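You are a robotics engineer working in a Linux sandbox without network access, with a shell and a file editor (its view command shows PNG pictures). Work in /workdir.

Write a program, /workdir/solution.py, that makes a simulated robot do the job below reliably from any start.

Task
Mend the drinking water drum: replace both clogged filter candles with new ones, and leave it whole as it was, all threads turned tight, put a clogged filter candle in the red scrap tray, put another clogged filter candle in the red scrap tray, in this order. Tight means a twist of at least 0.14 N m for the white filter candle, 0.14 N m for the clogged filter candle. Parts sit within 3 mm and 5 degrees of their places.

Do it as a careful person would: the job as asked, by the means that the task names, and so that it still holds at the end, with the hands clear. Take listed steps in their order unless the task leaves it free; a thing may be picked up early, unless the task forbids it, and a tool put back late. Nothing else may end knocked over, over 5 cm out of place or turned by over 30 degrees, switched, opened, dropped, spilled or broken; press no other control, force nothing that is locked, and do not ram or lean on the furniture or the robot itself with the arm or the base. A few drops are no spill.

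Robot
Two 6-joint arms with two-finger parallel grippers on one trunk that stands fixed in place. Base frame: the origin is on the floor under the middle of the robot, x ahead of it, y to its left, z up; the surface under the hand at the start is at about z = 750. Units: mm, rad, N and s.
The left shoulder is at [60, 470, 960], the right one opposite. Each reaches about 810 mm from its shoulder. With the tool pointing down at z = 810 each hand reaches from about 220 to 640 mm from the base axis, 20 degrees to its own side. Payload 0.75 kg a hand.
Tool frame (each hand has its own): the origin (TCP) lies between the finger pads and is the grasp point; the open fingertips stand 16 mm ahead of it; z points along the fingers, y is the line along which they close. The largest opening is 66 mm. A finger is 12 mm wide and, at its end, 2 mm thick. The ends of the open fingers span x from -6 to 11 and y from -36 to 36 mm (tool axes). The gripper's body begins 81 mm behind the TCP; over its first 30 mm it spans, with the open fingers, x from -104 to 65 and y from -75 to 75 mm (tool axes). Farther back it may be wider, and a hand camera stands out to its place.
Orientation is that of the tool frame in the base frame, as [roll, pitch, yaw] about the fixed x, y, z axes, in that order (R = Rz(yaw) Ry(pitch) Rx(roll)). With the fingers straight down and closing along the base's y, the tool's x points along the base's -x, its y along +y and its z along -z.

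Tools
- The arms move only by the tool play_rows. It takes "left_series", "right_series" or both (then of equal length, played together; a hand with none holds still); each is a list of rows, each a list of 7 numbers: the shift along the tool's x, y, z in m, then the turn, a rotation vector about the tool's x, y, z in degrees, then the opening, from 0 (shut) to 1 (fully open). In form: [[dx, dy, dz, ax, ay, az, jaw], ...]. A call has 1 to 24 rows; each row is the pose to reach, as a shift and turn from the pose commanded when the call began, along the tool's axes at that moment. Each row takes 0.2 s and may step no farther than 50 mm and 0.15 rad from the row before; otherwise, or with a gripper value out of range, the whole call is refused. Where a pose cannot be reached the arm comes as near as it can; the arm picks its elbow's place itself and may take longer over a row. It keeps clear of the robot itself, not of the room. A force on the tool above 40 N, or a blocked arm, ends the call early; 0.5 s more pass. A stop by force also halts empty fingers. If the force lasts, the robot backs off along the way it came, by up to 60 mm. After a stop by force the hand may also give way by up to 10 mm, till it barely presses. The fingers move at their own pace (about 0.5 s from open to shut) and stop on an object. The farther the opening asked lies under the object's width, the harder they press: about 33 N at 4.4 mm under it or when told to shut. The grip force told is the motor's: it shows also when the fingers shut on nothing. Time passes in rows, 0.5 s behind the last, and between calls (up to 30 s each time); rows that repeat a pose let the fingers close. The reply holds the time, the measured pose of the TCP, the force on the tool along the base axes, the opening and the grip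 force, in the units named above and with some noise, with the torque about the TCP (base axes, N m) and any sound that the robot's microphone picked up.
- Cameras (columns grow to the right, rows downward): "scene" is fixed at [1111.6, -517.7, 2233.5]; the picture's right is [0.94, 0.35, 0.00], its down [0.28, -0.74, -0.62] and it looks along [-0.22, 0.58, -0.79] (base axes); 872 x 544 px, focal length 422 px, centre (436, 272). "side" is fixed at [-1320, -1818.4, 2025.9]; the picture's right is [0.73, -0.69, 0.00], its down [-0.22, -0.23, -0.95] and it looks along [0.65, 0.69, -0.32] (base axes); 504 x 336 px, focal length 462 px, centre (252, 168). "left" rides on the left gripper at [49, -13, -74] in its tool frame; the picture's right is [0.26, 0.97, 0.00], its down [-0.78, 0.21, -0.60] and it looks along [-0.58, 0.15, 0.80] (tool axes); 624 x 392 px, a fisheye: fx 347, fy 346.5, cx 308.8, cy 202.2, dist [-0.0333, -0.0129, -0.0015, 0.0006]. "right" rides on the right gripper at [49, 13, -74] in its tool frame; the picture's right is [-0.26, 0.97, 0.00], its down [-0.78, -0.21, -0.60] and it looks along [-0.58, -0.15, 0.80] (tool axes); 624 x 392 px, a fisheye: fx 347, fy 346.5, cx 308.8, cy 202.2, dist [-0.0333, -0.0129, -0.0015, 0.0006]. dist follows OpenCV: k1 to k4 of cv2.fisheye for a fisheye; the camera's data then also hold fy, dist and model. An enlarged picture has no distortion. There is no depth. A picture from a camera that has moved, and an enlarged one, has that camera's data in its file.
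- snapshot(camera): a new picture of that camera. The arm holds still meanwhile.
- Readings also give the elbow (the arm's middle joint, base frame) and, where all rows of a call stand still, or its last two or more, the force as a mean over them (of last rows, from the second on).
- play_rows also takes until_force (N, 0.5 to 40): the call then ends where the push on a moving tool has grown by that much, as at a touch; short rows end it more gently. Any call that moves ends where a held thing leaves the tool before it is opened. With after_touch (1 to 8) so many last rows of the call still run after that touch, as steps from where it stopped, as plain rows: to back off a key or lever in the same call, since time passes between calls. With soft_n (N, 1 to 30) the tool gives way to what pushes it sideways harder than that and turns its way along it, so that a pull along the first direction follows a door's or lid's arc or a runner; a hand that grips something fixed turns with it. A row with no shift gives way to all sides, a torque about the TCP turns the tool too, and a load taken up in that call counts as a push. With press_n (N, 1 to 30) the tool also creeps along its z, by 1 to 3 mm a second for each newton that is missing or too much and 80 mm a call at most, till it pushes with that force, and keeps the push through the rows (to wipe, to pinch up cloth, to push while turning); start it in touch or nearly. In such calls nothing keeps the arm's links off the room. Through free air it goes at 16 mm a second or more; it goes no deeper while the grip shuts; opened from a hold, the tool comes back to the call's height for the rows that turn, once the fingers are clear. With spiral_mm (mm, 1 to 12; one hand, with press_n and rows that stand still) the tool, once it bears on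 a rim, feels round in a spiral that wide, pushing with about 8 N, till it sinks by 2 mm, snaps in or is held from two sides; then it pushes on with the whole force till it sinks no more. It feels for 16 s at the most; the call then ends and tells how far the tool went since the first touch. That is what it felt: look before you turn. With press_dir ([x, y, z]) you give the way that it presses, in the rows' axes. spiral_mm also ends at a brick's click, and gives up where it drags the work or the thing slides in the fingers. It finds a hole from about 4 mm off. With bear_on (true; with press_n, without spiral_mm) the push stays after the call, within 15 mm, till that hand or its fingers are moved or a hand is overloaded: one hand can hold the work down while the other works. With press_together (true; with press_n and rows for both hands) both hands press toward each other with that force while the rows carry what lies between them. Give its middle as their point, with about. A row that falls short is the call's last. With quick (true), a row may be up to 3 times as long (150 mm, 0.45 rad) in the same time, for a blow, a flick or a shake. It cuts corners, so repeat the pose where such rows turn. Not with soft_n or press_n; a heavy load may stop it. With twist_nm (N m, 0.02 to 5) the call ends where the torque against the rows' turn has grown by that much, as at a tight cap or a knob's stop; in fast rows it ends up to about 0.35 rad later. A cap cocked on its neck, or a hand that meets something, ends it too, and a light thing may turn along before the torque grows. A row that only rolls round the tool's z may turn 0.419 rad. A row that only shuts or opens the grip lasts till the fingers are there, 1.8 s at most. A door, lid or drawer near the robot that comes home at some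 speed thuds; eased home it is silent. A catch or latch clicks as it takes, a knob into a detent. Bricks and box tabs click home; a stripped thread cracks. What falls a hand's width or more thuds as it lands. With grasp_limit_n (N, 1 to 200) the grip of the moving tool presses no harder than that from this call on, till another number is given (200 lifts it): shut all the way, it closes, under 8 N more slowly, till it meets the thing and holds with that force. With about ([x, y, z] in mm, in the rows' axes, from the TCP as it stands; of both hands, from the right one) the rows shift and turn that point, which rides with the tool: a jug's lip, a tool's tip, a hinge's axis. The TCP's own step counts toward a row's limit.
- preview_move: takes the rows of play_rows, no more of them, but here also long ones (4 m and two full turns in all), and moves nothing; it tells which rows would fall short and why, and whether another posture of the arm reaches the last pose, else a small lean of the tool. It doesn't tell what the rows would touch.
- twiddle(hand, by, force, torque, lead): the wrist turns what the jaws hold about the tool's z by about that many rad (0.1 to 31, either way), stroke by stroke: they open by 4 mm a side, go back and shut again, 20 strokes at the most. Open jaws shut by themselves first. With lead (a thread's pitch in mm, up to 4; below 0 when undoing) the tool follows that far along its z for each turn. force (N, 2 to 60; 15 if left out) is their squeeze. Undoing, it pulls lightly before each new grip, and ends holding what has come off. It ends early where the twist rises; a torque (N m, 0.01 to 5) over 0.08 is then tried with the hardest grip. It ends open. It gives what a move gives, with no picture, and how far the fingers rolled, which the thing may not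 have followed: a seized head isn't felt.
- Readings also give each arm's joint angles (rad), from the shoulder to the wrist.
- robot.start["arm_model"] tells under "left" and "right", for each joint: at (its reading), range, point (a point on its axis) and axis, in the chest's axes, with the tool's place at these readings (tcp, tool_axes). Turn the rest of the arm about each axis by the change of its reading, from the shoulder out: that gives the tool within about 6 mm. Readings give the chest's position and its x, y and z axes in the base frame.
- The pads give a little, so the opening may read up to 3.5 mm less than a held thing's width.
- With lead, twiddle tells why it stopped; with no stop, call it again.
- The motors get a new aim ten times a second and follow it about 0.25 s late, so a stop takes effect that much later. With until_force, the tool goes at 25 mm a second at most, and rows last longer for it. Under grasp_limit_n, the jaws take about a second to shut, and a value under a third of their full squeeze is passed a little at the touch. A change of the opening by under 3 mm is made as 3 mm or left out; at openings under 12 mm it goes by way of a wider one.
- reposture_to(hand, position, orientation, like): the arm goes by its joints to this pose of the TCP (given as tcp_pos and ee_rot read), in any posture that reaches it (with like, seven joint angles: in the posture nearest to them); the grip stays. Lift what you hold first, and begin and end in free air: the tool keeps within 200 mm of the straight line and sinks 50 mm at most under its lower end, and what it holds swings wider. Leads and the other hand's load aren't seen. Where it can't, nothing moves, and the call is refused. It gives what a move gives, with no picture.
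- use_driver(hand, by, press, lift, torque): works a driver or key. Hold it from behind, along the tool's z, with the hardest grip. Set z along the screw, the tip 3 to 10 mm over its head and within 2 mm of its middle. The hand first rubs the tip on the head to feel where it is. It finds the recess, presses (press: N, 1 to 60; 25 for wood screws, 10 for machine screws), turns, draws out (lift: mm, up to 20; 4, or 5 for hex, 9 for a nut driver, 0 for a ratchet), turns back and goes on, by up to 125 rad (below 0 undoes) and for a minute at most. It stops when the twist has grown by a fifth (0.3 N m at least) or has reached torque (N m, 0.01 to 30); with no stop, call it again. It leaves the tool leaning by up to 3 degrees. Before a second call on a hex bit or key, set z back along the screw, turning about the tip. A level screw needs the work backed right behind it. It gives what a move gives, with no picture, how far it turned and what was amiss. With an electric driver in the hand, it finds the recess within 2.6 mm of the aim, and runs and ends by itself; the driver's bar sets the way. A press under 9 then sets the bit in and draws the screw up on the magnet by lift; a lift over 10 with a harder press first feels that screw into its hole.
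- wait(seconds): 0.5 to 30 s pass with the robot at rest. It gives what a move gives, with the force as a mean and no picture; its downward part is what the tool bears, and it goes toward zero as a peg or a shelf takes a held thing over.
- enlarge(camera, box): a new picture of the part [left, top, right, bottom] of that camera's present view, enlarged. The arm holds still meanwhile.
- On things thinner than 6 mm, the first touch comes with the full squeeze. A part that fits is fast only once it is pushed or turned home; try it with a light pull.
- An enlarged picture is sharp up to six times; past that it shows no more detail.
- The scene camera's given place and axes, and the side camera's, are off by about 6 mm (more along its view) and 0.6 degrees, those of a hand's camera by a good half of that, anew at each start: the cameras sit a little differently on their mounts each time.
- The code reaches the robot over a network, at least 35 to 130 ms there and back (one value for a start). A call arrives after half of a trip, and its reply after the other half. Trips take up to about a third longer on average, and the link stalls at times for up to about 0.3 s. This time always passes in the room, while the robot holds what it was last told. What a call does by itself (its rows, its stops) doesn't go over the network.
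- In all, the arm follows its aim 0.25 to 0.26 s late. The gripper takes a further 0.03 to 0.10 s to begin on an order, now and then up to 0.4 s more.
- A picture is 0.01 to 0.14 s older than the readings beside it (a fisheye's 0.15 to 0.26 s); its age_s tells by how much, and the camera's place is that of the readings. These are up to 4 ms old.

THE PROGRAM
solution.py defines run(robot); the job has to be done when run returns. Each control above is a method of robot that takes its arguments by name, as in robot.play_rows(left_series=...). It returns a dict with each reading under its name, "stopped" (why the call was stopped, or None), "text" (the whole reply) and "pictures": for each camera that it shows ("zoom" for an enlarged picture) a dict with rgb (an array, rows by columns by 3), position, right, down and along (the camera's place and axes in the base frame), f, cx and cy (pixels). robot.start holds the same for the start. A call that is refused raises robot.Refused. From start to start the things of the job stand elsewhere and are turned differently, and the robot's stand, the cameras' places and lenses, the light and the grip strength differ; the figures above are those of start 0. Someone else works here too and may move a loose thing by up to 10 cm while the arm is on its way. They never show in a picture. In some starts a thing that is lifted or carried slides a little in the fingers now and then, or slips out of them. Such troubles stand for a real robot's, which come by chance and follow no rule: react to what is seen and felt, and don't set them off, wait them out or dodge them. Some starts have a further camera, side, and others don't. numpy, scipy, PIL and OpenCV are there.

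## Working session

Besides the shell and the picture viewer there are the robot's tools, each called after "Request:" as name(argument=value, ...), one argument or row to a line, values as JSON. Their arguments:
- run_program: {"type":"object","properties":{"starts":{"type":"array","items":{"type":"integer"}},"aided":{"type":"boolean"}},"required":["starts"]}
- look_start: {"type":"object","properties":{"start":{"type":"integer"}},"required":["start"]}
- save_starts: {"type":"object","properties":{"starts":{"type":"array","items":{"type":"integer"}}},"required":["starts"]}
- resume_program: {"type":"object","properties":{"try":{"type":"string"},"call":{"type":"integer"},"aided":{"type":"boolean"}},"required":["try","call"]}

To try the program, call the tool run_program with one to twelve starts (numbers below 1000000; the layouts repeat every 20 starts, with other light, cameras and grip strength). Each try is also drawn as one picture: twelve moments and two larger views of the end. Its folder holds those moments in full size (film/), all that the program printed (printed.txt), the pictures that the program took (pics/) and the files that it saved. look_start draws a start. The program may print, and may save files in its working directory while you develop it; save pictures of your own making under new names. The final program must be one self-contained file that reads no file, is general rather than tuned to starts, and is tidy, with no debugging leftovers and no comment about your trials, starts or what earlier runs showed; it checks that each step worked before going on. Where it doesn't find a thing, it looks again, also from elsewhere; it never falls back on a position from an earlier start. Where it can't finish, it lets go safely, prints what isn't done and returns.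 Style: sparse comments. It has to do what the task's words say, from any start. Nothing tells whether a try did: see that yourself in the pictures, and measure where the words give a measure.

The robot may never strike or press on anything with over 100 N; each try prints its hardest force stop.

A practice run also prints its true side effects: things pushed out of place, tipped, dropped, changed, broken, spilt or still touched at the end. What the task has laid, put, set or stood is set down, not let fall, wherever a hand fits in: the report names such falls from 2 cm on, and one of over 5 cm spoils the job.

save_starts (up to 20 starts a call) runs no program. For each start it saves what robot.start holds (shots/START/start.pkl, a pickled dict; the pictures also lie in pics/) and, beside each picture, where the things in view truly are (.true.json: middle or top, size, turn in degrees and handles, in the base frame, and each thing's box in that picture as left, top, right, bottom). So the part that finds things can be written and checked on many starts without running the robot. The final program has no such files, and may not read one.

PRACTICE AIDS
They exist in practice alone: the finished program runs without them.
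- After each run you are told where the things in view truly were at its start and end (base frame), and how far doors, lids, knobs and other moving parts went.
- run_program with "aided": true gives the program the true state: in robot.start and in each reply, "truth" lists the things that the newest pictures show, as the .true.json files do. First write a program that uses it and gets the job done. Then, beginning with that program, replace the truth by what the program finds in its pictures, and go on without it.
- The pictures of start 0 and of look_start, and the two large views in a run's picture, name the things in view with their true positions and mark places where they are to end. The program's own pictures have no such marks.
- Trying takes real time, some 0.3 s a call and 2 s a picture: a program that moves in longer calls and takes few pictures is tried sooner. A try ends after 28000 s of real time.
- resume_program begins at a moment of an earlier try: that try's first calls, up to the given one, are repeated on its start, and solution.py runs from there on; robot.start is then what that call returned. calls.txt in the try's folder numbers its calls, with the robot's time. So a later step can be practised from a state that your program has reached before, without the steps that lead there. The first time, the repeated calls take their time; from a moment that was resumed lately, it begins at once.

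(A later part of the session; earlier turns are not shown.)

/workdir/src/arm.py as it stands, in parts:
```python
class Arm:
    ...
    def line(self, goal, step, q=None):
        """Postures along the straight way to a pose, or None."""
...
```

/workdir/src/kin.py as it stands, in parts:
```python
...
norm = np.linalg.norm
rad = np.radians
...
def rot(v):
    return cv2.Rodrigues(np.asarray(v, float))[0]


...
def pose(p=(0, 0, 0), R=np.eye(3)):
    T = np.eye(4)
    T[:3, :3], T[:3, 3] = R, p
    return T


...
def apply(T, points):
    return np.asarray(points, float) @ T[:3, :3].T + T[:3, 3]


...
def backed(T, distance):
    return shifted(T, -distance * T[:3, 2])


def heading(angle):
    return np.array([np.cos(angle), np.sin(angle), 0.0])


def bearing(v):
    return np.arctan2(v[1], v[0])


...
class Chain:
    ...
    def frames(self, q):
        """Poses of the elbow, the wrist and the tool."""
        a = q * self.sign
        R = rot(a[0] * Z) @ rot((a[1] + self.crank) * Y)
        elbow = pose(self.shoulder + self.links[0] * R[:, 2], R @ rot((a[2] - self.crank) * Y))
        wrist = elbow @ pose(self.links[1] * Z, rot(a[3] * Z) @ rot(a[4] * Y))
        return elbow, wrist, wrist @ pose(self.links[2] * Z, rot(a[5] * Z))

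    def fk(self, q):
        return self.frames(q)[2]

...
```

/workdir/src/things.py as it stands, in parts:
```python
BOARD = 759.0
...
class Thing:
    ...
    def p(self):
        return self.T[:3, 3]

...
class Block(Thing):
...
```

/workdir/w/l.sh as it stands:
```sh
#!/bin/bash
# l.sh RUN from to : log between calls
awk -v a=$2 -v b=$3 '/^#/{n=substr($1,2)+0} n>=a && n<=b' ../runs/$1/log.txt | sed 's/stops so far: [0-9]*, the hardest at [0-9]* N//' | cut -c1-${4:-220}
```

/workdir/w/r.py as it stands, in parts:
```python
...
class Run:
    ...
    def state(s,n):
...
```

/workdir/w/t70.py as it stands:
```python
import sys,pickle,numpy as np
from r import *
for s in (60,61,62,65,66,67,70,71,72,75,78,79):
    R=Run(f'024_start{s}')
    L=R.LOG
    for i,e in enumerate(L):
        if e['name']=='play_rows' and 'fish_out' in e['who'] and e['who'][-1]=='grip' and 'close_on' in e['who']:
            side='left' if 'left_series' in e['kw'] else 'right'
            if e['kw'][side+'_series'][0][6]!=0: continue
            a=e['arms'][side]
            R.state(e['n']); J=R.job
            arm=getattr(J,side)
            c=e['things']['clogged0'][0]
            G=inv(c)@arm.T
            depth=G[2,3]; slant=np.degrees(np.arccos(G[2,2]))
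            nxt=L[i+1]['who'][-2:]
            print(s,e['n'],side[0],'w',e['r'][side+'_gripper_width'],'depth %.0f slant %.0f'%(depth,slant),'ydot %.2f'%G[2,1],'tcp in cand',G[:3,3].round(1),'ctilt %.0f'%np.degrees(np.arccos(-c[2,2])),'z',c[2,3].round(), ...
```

```bash
cd /workdir/w && sed -i "s/nxt=L\[i+1\]/nxt=L[min(i+1,len(L)-1)]/" t70.py && python3 t70.py | tail -n +18 | cut -c1-140
```

```text
62 492 l w 50.2 depth 98 slant 112 ydot 0.19 tcp in cand [-5.4 -1.5 98.4] ctilt 91 z 804.0 ['close_on', 'grip']
65 159 l w 45.8 depth 23 slant 33 ydot 0.00 tcp in cand [ 1.2  0.1 23.2] ctilt 10 z 923.0 ['fish_out', 'move']
65 220 l w 49.5 depth 93 slant 111 ydot -0.09 tcp in cand [-8.3  1.5 93.4] ctilt 91 z 805.0 ['fish_out', 'move']
65 289 l w 51.6 depth 97 slant 110 ydot 0.21 tcp in cand [-7.6 -0.1 97.3] ctilt 92 z 804.0 ['release', 'press']
65 321 l w 51.4 depth 96 slant 108 ydot 0.19 tcp in cand [-10.7   0.6  95.7] ctilt 92 z 804.0 ['release', 'press']
65 339 l w 51.8 depth 94 slant 110 ydot 0.20 tcp in cand [-7.1 -0.8 93.5] ctilt 92 z 804.0 ['release', 'press']
65 362 l w 51.4 depth 87 slant 113 ydot 0.01 tcp in cand [-7.9 -0.2 87.2] ctilt 92 z 804.0 ['release', 'press']
65 412 l w 46.0 depth 30 slant 106 ydot -0.16 tcp in cand [-8.9 -2.3 29.8] ctilt 93 z 804.0 ['fish_out', 'move']
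66 165 l w 47.1 depth 50 slant 55 ydot 0.08 tcp in cand [-5.4  3.2 50. ] ctilt 19 z 914.0 ['fish_out', 'move']
66 234 l w 45.9 depth 78 slant 110 ydot 0.00 tcp in cand [-7.5 -3.1 78.1] ctilt 92 z 805.0 ['fish_out', 'move']
66 306 l w 49.6 depth 95 slant 106 ydot -0.04 tcp in cand [-7.3  1.5 94.9] ctilt 91 z 805.0 ['fish_out', 'move']
67 170 l w 49.7 depth 96 slant 110 ydot 0.02 tcp in cand [-9.1  2.4 96. ] ctilt 92 z 803.0 ['fish_out', 'move']
67 245 l w 49.0 depth 93 slant 109 ydot 0.02 tcp in cand [-4.8 -3.7 93.3] ctilt 91 z 804.0 ['fish_out', 'move']
67 314 l w 50.1 depth 96 slant 111 ydot -0.18 tcp in cand [-9.3  1.1 95.7] ctilt 92 z 805.0 ['release', 'press']
67 328 l w 50.6 depth 97 slant 114 ydot -0.19 tcp in cand [-8.9 -0.8 96.7] ctilt 93 z 802.0 ['release', 'press']
67 362 l w 49.9 depth 94 slant 111 ydot -0.07 tcp in cand [-8.3  1.8 94.4] ctilt 92 z 804.0 ['fish_out', 'move']
70 190 l w 51.6 depth 94 slant 98 ydot -0.19 tcp in cand [-8.2 -0.1 94.2] ctilt 91 z 805.0 ['release', 'press']
70 207 l w 51.1 depth 97 slant 102 ydot -0.19 tcp in cand [-9.4 -0.6 97.2] ctilt 91 z 805.0 ['release', 'press']
70 223 l w 50.6 depth 95 slant 103 ydot -0.19 tcp in cand [-8.5 -1.  95.2] ctilt 91 z 805.0 ['release', 'press']
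70 242 l w 49.2 depth 94 slant 102 ydot -0.19 tcp in cand [-3.7 -0.4 93.9] ctilt 91 z 803.0 ['fish_out', 'move']
70 308 l w 47.3 depth 88 slant 103 ydot -0.07 tcp in cand [-8.2 -0.1 87.6] ctilt 91 z 804.0 ['fish_out', 'move']
70 375 l w 48.2 depth 88 slant 86 ydot 0.02 tcp in cand [-6.4  4.6 87.8] ctilt 91 z 804.0 ['fish_out', 'move']
71 175 l w 50.4 depth 95 slant 108 ydot -0.11 tcp in cand [-6.5 -0.6 94.6] ctilt 91 z 804.0 ['release', 'press']
71 194 l w 50.5 depth 96 slant 107 ydot -0.16 tcp in cand [-7.8  0.4 96.1] ctilt 91 z 803.0 ['release', 'press']
71 212 l w 50.5 depth 96 slant 109 ydot -0.15 tcp in cand [-7.6  0.3 95.7] ctilt 91 z 803.0 ['release', 'press']
71 229 l w 50.9 depth 97 slant 111 ydot 0.00 tcp in cand [-7.5  0.5 97.4] ctilt 92 z 803.0 ['release', 'press']
71 249 l w 48.6 depth 93 slant 110 ydot -0.08 tcp in cand [-8.7  2.1 92.7] ctilt 91 z 803.0 ['fish_out', 'move']
71 314 l w 50.6 depth 96 slant 105 ydot -0.01 tcp in cand [-7.9  0.5 96.4] ctilt 91 z 804.0 ['release', 'press']
71 329 l w 50.4 depth 95 slant 108 ydot -0.18 tcp in cand [-8.4 -0.4 95.3] ctilt 91 z 803.0 ['release', 'press']
71 351 l w 50.2 depth 96 slant 106 ydot -0.09 tcp in cand [-7.6  0.5 96.4] ctilt 91 z 804.0 ['release', 'press']
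71 373 l w 48.3 depth 93 slant 107 ydot -0.11 tcp in cand [-6.  -0.4 93. ] ctilt 91 z 803.0 ['fish_out', 'move']
71 489 l w 52.0 depth 95 slant 107 ydot 0.20 tcp in cand [-8.8 -1.7 94.6] ctilt 91 z 805.0 ['release', 'press']
71 512 l w 52.0 depth 97 slant 100 ydot 0.20 tcp in cand [-9.7 -0.1 96.7] ctilt 91 z 804.0 ['release', 'press']
72 164 l w 50.9 depth 98 slant 113 ydot -0.19 tcp in cand [-8.3 -0.3 98.4] ctilt 91 z 806.0 ['release', 'press']
72 182 l w 50.2 depth 98 slant 114 ydot -0.19 tcp in cand [-8.5 -1.5 97.6] ctilt 91 z 805.0 ['release', 'press']
72 199 l w 50.2 depth 97 slant 115 ydot -0.18 tcp in cand [-7.8  0.2 97.1] ctilt 93 z 802.0 ['release', 'press']
72 216 l w 49.9 depth 97 slant 114 ydot -0.17 tcp in cand [-8.2  0.8 96.9] ctilt 92 z 803.0 ['fish_out', 'move']
72 278 l w 50.2 depth 97 slant 112 ydot -0.16 tcp in cand [-9.7  0.2 97.2] ctilt 91 z 807.0 ['release', 'press']
72 300 l w 50.6 depth 97 slant 113 ydot -0.19 tcp in cand [-7.3  0.1 96.6] ctilt 91 z 806.0 ['release', 'press']
72 321 l w 50.9 depth 98 slant 111 ydot -0.19 tcp in cand [-7.6 -0.4 97.9] ctilt 91 z 806.0 ['release', 'press']
72 343 l w 50.6 depth 95 slant 112 ydot -0.19 tcp in cand [-5.6 -1.3 95.3] ctilt 91 z 806.0 ['release', 'press']
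72 360 l w 50.2 depth 97 slant 111 ydot -0.17 tcp in cand [-8.  -0.1 97. ] ctilt 91 z 806.0 ['release', 'press']
72 377 l w 50.2 depth 95 slant 110 ydot -0.16 tcp in cand [-8.1 -0.3 95.4] ctilt 91 z 806.0 ['release', 'press']
72 396 l w 50.9 depth 98 slant 112 ydot -0.06 tcp in cand [-8.4  1.6 98.1] ctilt 91 z 806.0 ['release', 'press']
72 412 l w 51.2 depth 98 slant 109 ydot -0.11 tcp in cand [-8.2  0.1 98. ] ctilt 91 z 806.0 ['release', 'press']
72 431 l w 49.9 depth 97 slant 110 ydot -0.09 tcp in cand [-9.5  1.6 97.2] ctilt 91 z 806.0 ['fish_out', 'move']
75 178 l w 51.0 depth 96 slant 100 ydot -0.20 tcp in cand [-8.5  0.1 96.4] ctilt 91 z 807.0 ['release', 'press']
75 193 l w 50.7 depth 96 slant 102 ydot -0.20 tcp in cand [-8.7 -0.  95.7] ctilt 91 z 806.0 ['release', 'press']
75 211 l w 51.6 depth 96 slant 102 ydot -0.21 tcp in cand [-9.7  1.2 95.8] ctilt 91 z 806.0 ['release', 'press']
75 233 l w 51.3 depth 97 slant 104 ydot -0.08 tcp in cand [-9.3  1.8 97.1] ctilt 91 z 806.0 ['release', 'press']
75 249 l w 48.6 depth 91 slant 102 ydot -0.10 tcp in cand [-8.4  1.6 90.7] ctilt 91 z 806.0 ['fish_out', 'move']
75 331 l w 50.4 depth 94 slant 103 ydot -0.20 tcp in cand [-9.3 -1.2 94.5] ctilt 91 z 807.0 ['release', 'press']
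75 349 l w 50.7 depth 96 slant 105 ydot -0.19 tcp in cand [-9.3  0.7 95.6] ctilt 91 z 806.0 ['release', 'press']
75 369 l w 50.4 depth 97 slant 103 ydot -0.20 tcp in cand [-5.8 -0.4 96.6] ctilt 91 z 806.0 ['release', 'press']
75 390 l w 50.7 depth 97 slant 106 ydot -0.19 tcp in cand [-9.7 -0.5 97. ] ctilt 91 z 806.0 ['release', 'press']
75 412 l w 51.0 depth 95 slant 104 ydot -0.18 tcp in cand [-6.5  1.  95.5] ctilt 91 z 807.0 ['release', 'press']
75 426 l w 50.7 depth 95 slant 102 ydot -0.14 tcp in cand [-8.8  2.6 94.6] ctilt 91 z 806.0 ['close_on', 'grip']
78 171 l w 51.9 depth 96 slant 104 ydot -0.21 tcp in cand [-9.  -0.9 96. ] ctilt 91 z 806.0 ['release', 'press']
78 190 l w 52.8 depth 97 slant 107 ydot -0.21 tcp in cand [-8.1 -1.3 97.2] ctilt 91 z 805.0 ['release', 'press']
78 207 l w 51.6 depth 96 slant 107 ydot -0.20 tcp in cand [-8.5 -0.3 95.7] ctilt 91 z 805.0 ['release', 'press']
78 225 l w 51.6 depth 97 slant 107 ydot -0.19 tcp in cand [-8.3 -1.4 97.2] ctilt 91 z 805.0 ['release', 'press']
78 241 l w 51.6 depth 96 slant 106 ydot -0.19 tcp in cand [-8.6  0.2 96. ] ctilt 91 z 805.0 ['release', 'press']
78 257 l w 52.2 depth 96 slant 107 ydot -0.20 tcp in cand [-9.2 -0.3 95.8] ctilt 91 z 805.0 ['release', 'press']
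78 277 l w 51.3 depth 97 slant 108 ydot -0.20 tcp in cand [-8.6 -0.3 96.9] ctilt 91 z 805.0 ['release', 'press']
78 292 l w 51.9 depth 97 slant 107 ydot -0.19 tcp in cand [-9.  -0.5 97. ] ctilt 91 z 805.0 ['release', 'press']
78 308 l w 51.3 depth 97 slant 108 ydot -0.16 tcp in cand [-7.5 -0.6 96.6] ctilt 91 z 805.0 ['release', 'press']
78 322 l w 51.0 depth 97 slant 107 ydot -0.19 tcp in cand [-7.7 -1.9 97.4] ctilt 91 z 806.0 ['release', 'press']
78 374 l w 51.6 depth 96 slant 108 ydot -0.20 tcp in cand [-7.6 -1.2 95.8] ctilt 91 z 806.0 ['release', 'press']
78 398 l w 52.8 depth 97 slant 108 ydot -0.20 tcp in cand [-7.8 -1.  96.9] ctilt 91 z 806.0 ['close_on', 'grip']
79 159 l w 50.8 depth 97 slant 109 ydot -0.12 tcp in cand [-6.9  1.5 96.6] ctilt 91 z 805.0 ['release', 'press']
79 179 l w 50.2 depth 94 slant 110 ydot -0.17 tcp in cand [-7.1  1.4 94.3] ctilt 91 z 804.0 ['release', 'press']
79 200 l w 50.0 depth 94 slant 108 ydot -0.16 tcp in cand [-8.3  0.7 94.1] ctilt 91 z 804.0 ['fish_out', 'move']
79 267 l w 46.0 depth 74 slant 112 ydot 0.01 tcp in cand [-7.2  2.2 74. ] ctilt 91 z 805.0 ['fish_out', 'move']
79 335 l w 51.2 depth 93 slant 78 ydot -0.19 tcp in cand [-9.   3.1 92.8] ctilt 52 z 872.0 ['release', 'press']
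79 353 l w 50.8 depth 92 slant 76 ydot -0.20 tcp in cand [-8.3  2.6 91.7] ctilt 52 z 871.0 ['release', 'press']
79 371 l w 51.0 depth 93 slant 76 ydot -0.20 tcp in cand [-8.1  3.  93.2] ctilt 51 z 872.0 ['release', 'press']
79 392 l w 50.8 depth 91 slant 74 ydot -0.20 tcp in cand [-7.9  1.8 90.6] ctilt 55 z 869.0 ['release', 'press']
79 406 l w 51.0 depth 92 slant 79 ydot -0.19 tcp in cand [-8.2  4.1 92.1] ctilt 54 z 870.0 ['release', 'press']
79 426 l w 50.2 depth 92 slant 75 ydot -0.14 tcp in cand [-8.1  3.6 91.6] ctilt 56 z 867.0 ['release', 'press']
79 443 l w 48.0 depth 88 slant 78 ydot -0.19 tcp in cand [-7.9  3.7 88. ] ctilt 56 z 867.0 ['fish_out', 'move']
```

```bash
cd /workdir/w && ./l.sh 024_start61 184 280 200 | grep -v SNAP | cut -c1-190 | head -120
```

```text
#184 t377.7 release.grip l 2 [413.6, 140.6, 828.9] q [0.75 0.7  1.3  0.   1.28 2.82] F [5.2, -4.3, 0.4] tw -0.02 w 57.8
#185 t379.9 release.move l 8 [415.6, 132.1, 898.2] q [0.76 0.64 1.16 0.01 1.48 2.82] F [-0.6, 0.6, -9.1] tw 0.02 w 57.8
== lay_aside ['clogged0'] try 2 t379.9
#186 t385.6 park.go l 24 [409.3, 300.8, 1191.2] q [ 0.44 -0.11  1.31  0.03  1.52  0.9 ] F [12.3, -6.5, 10.1] tw -0.03 w 57.8
#187 t388.9 park.go l 13 [328.1, 384.6, 1284.6] q [ 0.28 -0.47  1.38  0.03  1.54 -0.02] F [6.7, -0.2, 4.7] tw 0.04 w 57.8
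     plan [0.74 0.7  0.87 0.02 1.77 2.93] [420. 134. 977.] [-0.16  0.12 -0.98]
#188 t401.5 fish_out.grip l 2 [326.6, 384.7, 1285.1] q [ 0.29 -0.48  1.39  0.03  1.54 -0.02] F [4.3, -0.8, 2.3] tw -0.01 w 57.8
#189 t407.1 fish_out.go l 24 [436.1, 205.0, 1086.4] q [0.59 0.33 1.04 0.05 1.71 2.03] F [-16.9, 11.8, -13.0] tw 0.03 w 57.8
#190 t410.3 fish_out.go l 13 [422.4, 131.7, 959.4] q [0.73 0.7  0.87 0.06 1.79 2.94] F [-15.8, 14.5, -3.5] tw 0.04 w 57.8
#191 t412.4 fish_out.move l 7 [423.1, 133.3, 892.4] q [0.73 0.73 1.04 0.05 1.59 2.91] F [3.3, -3.4, 5.5] tw -0.04 w 57.8
     track clogged0 0.84/132 [398.8 157.2 812.3] tilt 78.9 err [ 0.8 -1.8 -0.7] moved [-1.3  0.8 -0.6] 
#193 t413.8 close_on.move l 3 [421.0, 132.8, 865.5] q [0.73 0.74 1.09 0.05 1.52 2.91] F [2.8, -2.7, 6.9] tw 0.06 w 57.8
     track clogged0 0.75/148 [399.7 158.4 812.1] tilt 78.8 err [ 1.7 -0.6 -0.9] moved [ 0.9  1.2 -0.1] 
#195 t415.8 close_on.move l 5 [417.3, 138.8, 830.9] q [0.72 0.76 1.19 0.06 1.4  2.89] F [3.9, -4.1, 4.9] tw -0.05 w 57.8
#196 t417.0 close_on.grip l 2 [417.6, 138.9, 830.4] q [0.72 0.76 1.19 0.06 1.4  2.89] F [14.9, -11.7, 10.2] tw -0.03 w 49.9
#197 t421.7 fish_out.move l 20 [417.9, 140.5, 969.5] q [0.72 0.67 0.89 0.06 1.82 2.93] F [-4.3, 4.6, -10.0] tw -0.02 w 49.9
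     track clogged0 0.90/160 [400.2 158.3 951.9] tilt 79.9 err [ 2.2 -0.7 -0.1] moved [ 1.5 -1.4 -0.5] 
     track clogged0 0.88/160 [400.3 158.2 952.1] tilt 79.9 err [1.3 0.2 0.1] moved [ 0.  0. -0.] 
     plan [ 1.04  0.65  1.27  0.19  0.82 -1.01] [331. -23. 857.] [ 0.08 -0.41 -0.91]
!! TROUBLE the left hand has no free way ['lay_aside', 'fetch', 'fetch', 'lay', 'go']
#200 t432.6 recover.move l 3 [416.2, 140.9, 981.8] q [0.72 0.67 0.85 0.06 1.86 2.93] F [-20.9, 17.8, -10.3] tw 0.03 w 49.9
== lay_aside ['clogged0'] try 3 t432.6
     track clogged0 0.89/157 [398.6 159.2 963.9] tilt 79.6 err [ 1.6  0.2 -0.1] moved [-0.  -0.1 -0.4] 
     track clogged0 0.89/157 [398.7 159.2 963.8] tilt 79.6 err [ 1.7  0.2 -0.2] moved [ 0. -0. -0.] 
     plan [ 0.98  0.84  0.9   0.36  1.19 -1.03] [350. -42. 858.] [-0.15 -0.36 -0.92]
!! TROUBLE the left hand has no free way ['lay_aside', 'fetch', 'fetch', 'lay', 'go']
#203 t442.3 recover.move l 3 [415.4, 142.9, 997.0] q [0.72 0.67 0.79 0.06 1.92 2.94] F [-20.6, 18.2, -10.9] tw 0.03 w 49.9
== lay_aside ['clogged0'] try 4 t442.3
     track clogged0 0.89/158 [397.5 160.5 978.9] tilt 79.4 err [ 1.5  0.5 -0.1] moved [-0.  -0.1 -0.4] 
     track clogged0 0.89/158 [397.5 160.5 978.8] tilt 79.4 err [ 1.5  0.5 -0.2] moved [-0. -0. -0.] 
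     plan [ 1.04  0.69  1.2   0.22  0.84 -1.03] [332. -37. 856.] [ 0.06 -0.43 -0.9 ]
!! TROUBLE the left hand has no free way ['lay_aside', 'fetch', 'fetch', 'lay', 'go']
#206 t451.6 recover.move l 3 [414.1, 144.3, 1011.1] q [0.72 0.67 0.74 0.06 1.97 2.95] F [-21.1, 18.5, -11.7] tw 0.01 w 49.9
== lay_aside ['clogged0'] try 5 t451.6
     track clogged0 0.89/157 [396.7 161.9 992.9] tilt 79.0 err [ 1.7 -0.1 -0.1] moved [ 0.  -0.1 -0.3] 
     track clogged0 0.88/157 [396.7 161.8 993. ] tilt 79.0 err [ 1.7 -0.2 -0. ] moved [ 0. -0. -0.] 
     plan [ 1.04  0.69  1.21  0.23  0.83 -1.04] [333. -36. 856.] [ 0.06 -0.44 -0.9 ]
!! TROUBLE the left hand has no free way ['lay_aside', 'fetch', 'fetch', 'lay', 'go']
#209 t461.3 recover.move l 3 [412.4, 146.4, 1029.2] q [0.72 0.67 0.68 0.06 2.03 2.95] F [-22.8, 19.1, -13.4] tw 0.02 w 49.8
== lay_aside ['clogged0'] try 6 t461.3
     track clogged0 0.89/155 [ 394.8  163.3 1010.7] tilt 78.3 err [ 1.8  0.3 -0.3] moved [ 0.  -0.1 -0.3] 
     track clogged0 0.89/155 [ 394.9  163.3 1010.6] tilt 78.3 err [ 1.9  0.3 -0.4] moved [-0.  0. -0.] 
     plan [ 0.95  0.88  0.83  0.39  1.22 -1.08] [367. -41. 857.] [-0.17 -0.38 -0.91]
!! TROUBLE the left hand has no free way ['lay_aside', 'fetch', 'fetch', 'lay', 'go']
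#212 t470.3 recover.move l 3 [411.4, 147.8, 1047.2] q [0.72 0.69 0.58 0.06 2.11 2.96] F [-23.2, 19.8, -14.9] tw 0.0 w 49.8
== lay_aside ['clogged0'] try 0 t470.3
     track clogged0 0.88/155 [ 393.6  164.2 1028.3] tilt 77.7 err [1.6 0.2 0.3] moved [-0.  -0.1 -0.4] 
     track clogged0 0.88/155 [ 393.7  164.2 1028.2] tilt 77.7 err [1.7 0.2 0.2] moved [ 0. -0. -0.] 
     plan [ 1.02  0.63  1.31  0.26  0.77 -1.07] [332. -20. 856.] [ 0.06 -0.45 -0.89]
#215 t484.5 lay.go l 24 [384.6, 72.9, 1009.3] q [0.83 0.55 0.95 0.15 1.62 1.22] F [21.7, -20.9, 4.9] tw -0.05 w 49.8
#216 t489.9 lay.go l 24 [334.9, 7.8, 980.0] q [ 0.95  0.4   1.34  0.27  1.06 -0.83] F [13.3, -18.0, 0.2] tw 0.03 w 49.8
#217 t492.2 lay.go l 8 [327.6, 4.0, 977.9] q [ 0.96  0.37  1.4   0.28  0.98 -1.09] F [8.5, -11.0, -4.4] tw 0.02 w 49.8
#218 t494.4 lay.go l 8 [338.0, -51.6, 881.3] q [ 1.01  0.64  1.29  0.29  0.8  -1.09] F [-6.0, 10.1, 1.4] tw 0.06 w 49.8
     track clogged0 0.83/152 [331.6 -86.  869.8] tilt 88.8 err [-0.4 -1.   0.8] moved [ 0.3 -0.2 -1.1] 
#220 t496.4 lower.move l 6 [337.3, -49.7, 813.7] q [ 1.    0.73  1.38  0.41  0.62 -1.22] F [1.2, -4.2, 3.6] tw 0.07 w 49.8
#221 t497.5 lower.move l 2 [338.6, -46.6, 808.7] q [ 0.99  0.74  1.38  0.42  0.62 -1.24] F [-0.5, 0.0, 2.6] tw 0.05 w 49.8
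#222 t498.5 lower.move l 2 [335.8, -45.8, 805.2] q [ 1.    0.75  1.37  0.39  0.64 -1.19] F [-6.0, 11.3, 1.3] tw -0.04 w 49.8
#223 t499.7 lower.move l 2 [335.8, -47.6, 809.9] q [ 1.    0.74  1.38  0.4   0.63 -1.22] F [13.3, -19.1, -8.5] tw 0.05 w 49.8
#224 t501.6 lower.move l 6 [335.5, -49.3, 796.6] q [ 1.    0.77  1.38  0.43  0.6  -1.25] F [-9.1, 12.9, 8.4] tw 0.06 w 49.8
#225 t502.6 release.press l 2 [336.2, -50.5, 796.8] q [ 1.    0.77  1.38  0.43  0.59 -1.26] F [1.7, -2.7, -3.4] tw -0.01 w 49.8
#226 t504.4 release.grip l 2 [337.6, -51.3, 797.3] q [ 1.    0.77  1.38  0.44  0.58 -1.27] F [5.3, -8.6, -2.0] tw 0.06 w 51.9
#227 t505.4 release.grip l 2 [337.5, -51.3, 797.4] q [ 1.    0.77  1.38  0.44  0.58 -1.27] F [5.2, -7.6, -2.7] tw 0.05 w 51.9
#228 t507.3 release.grip l 2 [337.5, -51.2, 797.3] q [ 1.    0.77  1.38  0.44  0.58 -1.27] F [1.1, -1.7, -0.4] tw -0.08 w 65.8
#229 t509.7 release.move l 9 [337.5, -20.8, 864.8] q [ 0.97  0.56  1.51  0.42  0.64 -1.25] F [10.8, -16.6, -5.0] tw 0.09 w 65.8
     track clogged0 0.73/107 [330.1 -86.  783.9] tilt 88.8 err [-2.9 -1.   0.9] moved [-0.1 -4.8 -0.1] 
#231 t516.7 park.go l 17 [381.5, 190.9, 1232.2] q [ 0.62 -0.21  1.45  0.22  1.09 -0.62] F [4.7, -4.2, -1.8] tw -0.01 w 65.8
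#232 t520.0 park.go l 13 [333.1, 384.0, 1279.8] q [ 0.29 -0.46  1.38  0.02  1.54  0.01] F [1.6, -2.3, -8.7] tw 0.03 w 65.8
     plan [ 0.86  0.33  1.89  0.28  0.65 -0.64] [331. -82. 844.] [ 0.06  0.32 -0.94]
#233 t525.5 close_on.go r 23 [327.9, -109.3, 852.6] q [ 0.85  0.33  1.91  0.31  0.62 -0.66] F [2.5, 1.8, 5.2] tw -0.06 w 66.0
     track clogged0 0.83/131 [332.4 -84.2 783. ] tilt 88.0 err [-0.6  0.8 -0. ] moved [ 2.3  1.8 -1. ] 
#235 t527.1 close_on.move r 4 [332.4, -96.3, 825.8] q [ 0.87  0.41  1.89  0.34  0.55 -0.68] F [-7.2, -10.6, 4.0] tw -0.05 w 66.0
     track clogged0 0.85/153 [332.1 -84.2 783.2] tilt 87.9 err [-0.9  0.8  0.2] moved [-0.3  0.   0.2] 
#237 t529.2 close_on.move r 6 [335.3, -81.6, 783.3] q [ 0.88  0.54  1.85  0.4   0.46 -0.74] F [-7.3, -10.7, 5.3] tw -0.03 w 66.0
#238 t531.2 close_on.grip r 2 [335.8, -80.8, 783.4] q [ 0.88  0.54  1.84  0.4   0.46 -0.74] F [-5.6, -9.5, 4.4] tw 0.02 w 43.9
#239 t533.2 pick_up.move r 7 [334.8, -79.9, 834.1] q [ 0.89  0.43  1.81  0.29  0.6  -0.59] F [1.0, -0.4, -11.9] tw 0.01 w 43.9
#240 t539.0 hand_over.go r 24 [381.6, -92.6, 846.1] q [0.63 0.58 1.59 0.76 1.   0.84] F [-14.1, -9.4, 1.2] tw -0.05 w 43.9
#241 t541.0 hand_over.go r 7 [394.6, -94.8, 858.3] q [0.57 0.62 1.54 0.86 1.1  1.18] F [-13.9, -9.0, 0.7] tw -0.09 w 43.9
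#242 t542.1 hand_over.press r 2 [395.4, -94.7, 858.9] q [0.57 0.62 1.54 0.87 1.1  1.19] F [7.8, 5.7, -3.3] tw 0.01 w 43.9
     track clogged0 0.85/134 [389.5 -91.3 863.5] tilt 29.3 err [-2.5  1.7  0.5] moved [1.1 0.2 0.5] 
     plan [ 1.04  0.52  1.23 -0.01  0.88  0.01] [379. -74. 899.] [ 0.25 -0.42 -0.87]
#244 t547.8 close_on.go l 24 [362.5, -36.4, 960.8] q [1.03 0.53 1.22 0.01 0.92 0.02] F [-8.9, 15.7, -2.4] tw -0.04 w 65.8
     track clogged0 0.68/97 [389.1 -94.9 864.5] tilt 29.3 err [-1.9 -0.9  1.5] moved [-0.2 -2.5  0.7] 
#246 t549.4 close_on.move l 3 [369.4, -53.9, 939.2] q [ 1.02  0.61  1.16  0.05  0.89 -0.03] F [-10.3, 13.9, -0.4] tw 0.03 w 65.8
     track clogged0 0.70/116 [388.9 -95.7 864.6] tilt 29.3 err [-2.1 -1.7  1.6] moved [-0.3 -0.8  0. ] 
#248 t551.6 close_on.move l 6 [379.5, -73.0, 900.0] q [ 1.03  0.73  1.07  0.04  0.85 -0.  ] F [-11.3, 19.1, -0.1] tw -0.04 w 65.8
#249 t552.6 close_on.move l 2 [381.9, -74.4, 901.7] q [1.03 0.73 1.06 0.03 0.86 0.  ] F [-12.7, 21.9, -1.2] tw -0.05 w 65.8
#250 t553.9 close_on.grip l 2 [382.4, -74.2, 901.8] q [1.03 0.73 1.06 0.03 0.86 0.  ] F [-11.3, 21.0, -0.8] tw -0.03 w 45.6
#251 t554.9 release.press r 2 [394.6, -96.2, 858.7] q [0.57 0.61 1.54 0.87 1.1  1.18] F [3.6, 2.1, -3.4] tw -0.04 w 43.8
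#252 t556.1 release.grip r 2 [394.8, -95.6, 859.6] q [0.57 0.61 1.54 0.87 1.1  1.18] F [2.9, 2.5, -3.2] tw -0.02 w 57.8
#253 t558.3 release.move r 8 [419.3, -135.6, 915.1] q [0.47 0.52 1.5  0.81 1.25 1.22] F [-2.5, 0.9, -8.7] tw 0.06 w 57.8
#254 t560.2 park.go r 4 [429.2, -152.6, 937.3] q [0.42 0.49 1.47 0.79 1.32 1.24] F [-1.9, -0.2, -8.7] tw -0.01 w 57.8
#255 t565.6 park.go r 24 [337.2, -383.0, 1281.8] q [ 0.28 -0.47  1.41  0.04  1.49 -0.03] F [1.6, 2.6, -7.0] tw 0.08 w 57.8
#256 t566.6 park.go r 2 [334.4, -385.9, 1284.0] q [ 0.28 -0.48  1.4   0.02  1.49 -0.04] F [3.2, -0.9, -7.0] tw 0.05 w 57.8
     plan [ 0.79  0.47  0.96 -0.    1.61  1.01] [424. 103. 890.] [-0.    0.01 -1.  ]
#257 t570.6 _drop.go l 6 [365.1, -48.8, 930.0] q [1.03 0.61 1.17 0.03 0.91 0.01] F [13.2, -21.4, -4.1] tw -0.02 w 45.6
#258 t574.7 _drop.go l 17 [408.7, 123.9, 1114.9] q [0.78 0.52 0.63 0.02 1.91 1.02] F [12.6, -12.8, 4.6] tw 0.04 w 45.6
#259 t577.1 _drop.go l 9 [417.1, 115.5, 1046.8] q [0.78 0.48 0.93 0.02 1.65 1.02] F [17.9, -18.2, 5.6] tw 0.03 w 45.6
#260 t579.0 _drop.move l 6 [454.7, 137.2, 1017.0] q [0.52 0.68 0.76 0.49 1.8  0.81] F [-25.1, 13.5, -11.2] tw -0.08 w 45.6
   DROP 1
#261 t580.7 _drop.grip l 2 [455.1, 137.6, 1017.0] q [0.52 0.68 0.76 0.49 1.8  0.81] F [0.1, 0.0, 0.7] tw -0.01 w 57.6 heard: thud
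!! TROUBLE the clogged candle slipped out of the left hand ['lay_aside', '_drop', 'check_loads']
== lay_aside ['clogged0'] try 1 t580.7
     plan [ 0.74  0.29  1.34  0.    1.51 -0.26] [ 388.  171. 1014.] [ 0.   -0.01 -1.  ]
#262 t585.5 look_at.go l 18 [384.5, 175.1, 1021.0] q [ 0.72  0.27  1.34  0.03  1.53 -0.29] F [7.6, -5.8, -2.4] tw -0.02 w 57.6
     find clogged0 0.68/64 [465.5 165.4 807.2] tilt 89.2 err [-1.5  0.4  1.2]
     track clogged0 0.72/63 [465.5 165.2 807. ] tilt 88.8 err [-1.5  0.2  1. ] moved [ 0.  -0.2 -0.2] 
     track drum 0.71/285 [426.9 151.7 837.5] tilt 0.3 yaw 89.3 err [-0.1 -0.3 -0.5] moved [ 2.7  0.7 -0.5] 
     gauge [11.3 23.2]
#264 t592.0 park.go l 16 [332.9, 390.1, 1282.8] q [ 0.26 -0.46  1.38  0.04  1.53 -0.01] F [5.9, -3.5, 7.6] tw 0.01 w 57.6
     plan [ 0.86  0.47  1.32 -0.35  1.27  2.01] [447. 140. 966.] [ 0.3   0.15 -0.94]
#265 t599.6 fish_out.grip l 2 [332.4, 390.5, 1282.6] q [ 0.25 -0.47  1.39  0.04  1.53 -0.01] F [5.5, -3.4, 5.0] tw 0.01 w 57.6
#266 t605.1 fish_out.go l 24 [431.3, 133.3, 950.1] q [ 0.87  0.47  1.31 -0.34  1.3   2.03] F [1.2, -1.3, 4.4] tw -0.02 w 57.6
#267 t607.1 fish_out.move l 7 [435.3, 140.7, 880.5] q [ 0.85  0.54  1.43 -0.35  1.13  2.09] F [2.3, -2.7, 6.0] tw -0.02 w 57.6
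     track clogged0 0.76/122 [466.2 160.7 805.6] tilt 88.3 err [-0.8 -4.3 -0.4] moved [ 0.8 -4.5 -1.4] 
#269 t608.8 close_on.move l 4 [436.8, 138.0, 848.5] q [ 0.84  0.59  1.45 -0.35  1.05  2.06] F [-1.1, -1.3, 5.9] tw -0.01 w 57.6
     track clogged0 0.68/153 [466.7 161.6 805.9] tilt 88.3 err [-0.3 -3.4 -0.1] moved [0.4 0.9 0.3] 
#271 t610.8 close_on.move l 5 [447.6, 143.7, 814.8] q [ 0.82  0.66  1.45 -0.38  0.98  2.1 ] F [-6.5, 6.7, 4.8] tw -0.06 w 57.6
#272 t611.8 close_on.move l 2 [446.5, 141.8, 814.4] q [ 0.82  0.67  1.45 -0.36  0.99  2.12] F [-12.4, 13.1, 0.8] tw 0.07 w 57.6
#273 t612.9 close_on.move l 2 [448.9, 142.2, 815.6] q [ 0.82  0.67  1.44 -0.37  0.99  2.09] F [-3.5, 2.4, -1.8] tw -0.06 w 57.6
#274 t613.9 close_on.move l 2 [449.1, 142.3, 815.8] q [ 0.82  0.67  1.44 -0.37  0.99  2.09] F [7.2, -9.1, -1.9] tw -0.07 w 57.6
```

```bash
cd /workdir/w && cat > t71.py <<'EOF'
import sys
from r import *
R=Run(sys.argv[1]); n=int(sys.argv[2]); R.state(n); J=R.job
for c in J.new: pass
J.new.sort(key=lambda c:c.p[1]) if False else None
# board from first state after survey
for e in R.LOG:
    if 'carry_lid' in e['who']: break
a,b=(apply(e['things'][f'new{k}'][0],60*Z) for k in (0,1))
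J.board=pose((*(a+b)[:2]/2,BOARD),rot((bearing(b-a)-np.pi/2)*Z))
J.furniture=[Block(J.board,(-35,-80,0),(35,80,16)),Block(J.board@pose((314,0,0),rot(rad(30)*Y)),(0,74,-200),(200,494,305))]
arm=J.left; q=np.array(eval(sys.argv[3])) if len(sys.argv)>3 else J.PARKED
start=arm.q
print(start,J.gaps(arm,[start]).min(),J.gaps(arm,[q]).min())
def slack(route):
    legs = zip([start] + route, route)
    path = np.vstack([np.linspace(a, b, int(abs(b - a).max() / 0.06) + 2) for a, b in legs])
    G=J.gaps(arm, path)
    tcp, gaps = np.array([arm.chain.fk(v)[:3, 3] for v in path]), G.min(1)
    wanted = np.minimum(*(gaps[k] - 3 + 0.3 * norm(tcp - tcp[k], axis=1) for k in (0, -1)))
    s=gaps - np.minimum(wanted, 30); k=s.argmin()
    return s.min().round(1),k,len(path),gaps[k].round(1),G[k].argmin(),tcp[k].round()
def raised(q, by):
    q = np.clip(q - [0, by, 0, 0, 0, 0], *(arm.chain.limits + arm.offset + [[0.1], [-0.1]]))
    return [q] if (arm.chain.frames(q)[1][:3, 3] - arm.chain.shoulder) @ heading(q[0]) > 80 else []
def drawn(q, by):
    return (arm.line(backed(arm.chain.fk(q), by * 250), 200, q) or [])[-1:]
for by in (0.12, 0.25, 0.45):
    firsts, lasts = ([[], raised(v, by), drawn(v, by)] for v in (start, q))
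    middles = [[], raised((start + q) / 2, by)]
    for (i,a),(j,b),(k,c) in itertools.product(*map(enumerate,(firsts,middles,lasts))):
        if i or j or k: print(by,i,j,k,len(a+b+c),slack(a+b+c+[q]))
EOF
python3 t71.py 024_start61 199 "[1.04,0.65,1.27,0.19,0.82,-1.01]" | tail -40
```

```text
0.12 2 0 0 1 (np.float64(-56.0), np.int64(36), 72, np.float64(-26.0), np.int64(17), array([395.,  34., 931.]))
0.12 2 0 1 1 (np.float64(-56.0), np.int64(36), 72, np.float64(-26.0), np.int64(17), array([395.,  34., 931.]))
0.12 2 0 2 2 (np.float64(-54.7), np.int64(37), 75, np.float64(-24.7), np.int64(17), array([391.,  37., 943.]))
0.12 2 1 0 1 (np.float64(-56.0), np.int64(36), 72, np.float64(-26.0), np.int64(17), array([395.,  34., 931.]))
0.12 2 1 1 1 (np.float64(-56.0), np.int64(36), 72, np.float64(-26.0), np.int64(17), array([395.,  34., 931.]))
0.12 2 1 2 2 (np.float64(-54.7), np.int64(37), 75, np.float64(-24.7), np.int64(17), array([391.,  37., 943.]))
0.25 0 0 1 0 (np.float64(-56.5), np.int64(27), 67, np.float64(-26.5), np.int64(19), array([395.,  52., 921.]))
0.25 0 0 2 1 (np.float64(-55.5), np.int64(35), 71, np.float64(-25.5), np.int64(17), array([380.,  42., 941.]))
0.25 0 1 0 0 (np.float64(-56.5), np.int64(27), 67, np.float64(-26.5), np.int64(19), array([395.,  52., 921.]))
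0.25 0 1 1 0 (np.float64(-56.5), np.int64(27), 67, np.float64(-26.5), np.int64(19), array([395.,  52., 921.]))
0.25 0 1 2 1 (np.float64(-55.5), np.int64(35), 71, np.float64(-25.5), np.int64(17), array([380.,  42., 941.]))
0.25 1 0 0 0 (np.float64(-56.5), np.int64(27), 67, np.float64(-26.5), np.int64(19), array([395.,  52., 921.]))
0.25 1 0 1 0 (np.float64(-56.5), np.int64(27), 67, np.float64(-26.5), np.int64(19), array([395.,  52., 921.]))
0.25 1 0 2 1 (np.float64(-55.5), np.int64(35), 71, np.float64(-25.5), np.int64(17), array([380.,  42., 941.]))
0.25 1 1 0 0 (np.float64(-56.5), np.int64(27), 67, np.float64(-26.5), np.int64(19), array([395.,  52., 921.]))
0.25 1 1 1 0 (np.float64(-56.5), np.int64(27), 67, np.float64(-26.5), np.int64(19), array([395.,  52., 921.]))
0.25 1 1 2 1 (np.float64(-55.5), np.int64(35), 71, np.float64(-25.5), np.int64(17), array([380.,  42., 941.]))
0.25 2 0 0 1 (np.float64(-56.4), np.int64(40), 78, np.float64(-26.4), np.int64(16), array([408.,  28., 954.]))
0.25 2 0 1 1 (np.float64(-56.4), np.int64(40), 78, np.float64(-26.4), np.int64(16), array([408.,  28., 954.]))
0.25 2 0 2 2 (np.float64(-31.8), np.int64(43), 82, np.float64(-1.8), np.int64(16), array([398.,  33., 978.]))
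0.25 2 1 0 1 (np.float64(-56.4), np.int64(40), 78, np.float64(-26.4), np.int64(16), array([408.,  28., 954.]))
0.25 2 1 1 1 (np.float64(-56.4), np.int64(40), 78, np.float64(-26.4), np.int64(16), array([408.,  28., 954.]))
0.25 2 1 2 2 (np.float64(-31.8), np.int64(43), 82, np.float64(-1.8), np.int64(16), array([398.,  33., 978.]))
0.45 0 0 1 0 (np.float64(-56.5), np.int64(27), 67, np.float64(-26.5), np.int64(19), array([395.,  52., 921.]))
0.45 0 0 2 1 (np.float64(-39.4), np.int64(36), 73, np.float64(-9.4), np.int64(16), array([375.,  51., 967.]))
0.45 0 1 0 0 (np.float64(-56.5), np.int64(27), 67, np.float64(-26.5), np.int64(19), array([395.,  52., 921.]))
0.45 0 1 1 0 (np.float64(-56.5), np.int64(27), 67, np.float64(-26.5), np.int64(19), array([395.,  52., 921.]))
0.45 0 1 2 1 (np.float64(-39.4), np.int64(36), 73, np.float64(-9.4), np.int64(16), array([375.,  51., 967.]))
0.45 1 0 0 0 (np.float64(-56.5), np.int64(27), 67, np.float64(-26.5), np.int64(19), array([395.,  52., 921.]))
0.45 1 0 1 0 (np.float64(-56.5), np.int64(27), 67, np.float64(-26.5), np.int64(19), array([395.,  52., 921.]))
0.45 1 0 2 1 (np.float64(-39.4), np.int64(36), 73, np.float64(-9.4), np.int64(16), array([375.,  51., 967.]))
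0.45 1 1 0 0 (np.float64(-56.5), np.int64(27), 67, np.float64(-26.5), np.int64(19), array([395.,  52., 921.]))
0.45 1 1 1 0 (np.float64(-56.5), np.int64(27), 67, np.float64(-26.5), np.int64(19), array([395.,  52., 921.]))
0.45 1 1 2 1 (np.float64(-39.4), np.int64(36), 73, np.float64(-9.4), np.int64(16), array([375.,  51., 967.]))
0.45 2 0 0 0 (np.float64(-56.5), np.int64(27), 67, np.float64(-26.5), np.int64(19), array([395.,  52., 921.]))
0.45 2 0 1 0 (np.float64(-56.5), np.int64(27), 67, np.float64(-26.5), np.int64(19), array([395.,  52., 921.]))
0.45 2 0 2 1 (np.float64(-39.4), np.int64(36), 73, np.float64(-9.4), np.int64(16), array([375.,  51., 967.]))
0.45 2 1 0 0 (np.float64(-56.5), np.int64(27), 67, np.float64(-26.5), np.int64(19), array([395.,  52., 921.]))
0.45 2 1 1 0 (np.float64(-56.5), np.int64(27), 67, np.float64(-26.5), np.int64(19), array([395.,  52., 921.]))
0.45 2 1 2 1 (np.float64(-39.4), np.int64(36), 73, np.float64(-9.4), np.int64(16), array([375.,  51., 967.]))
```

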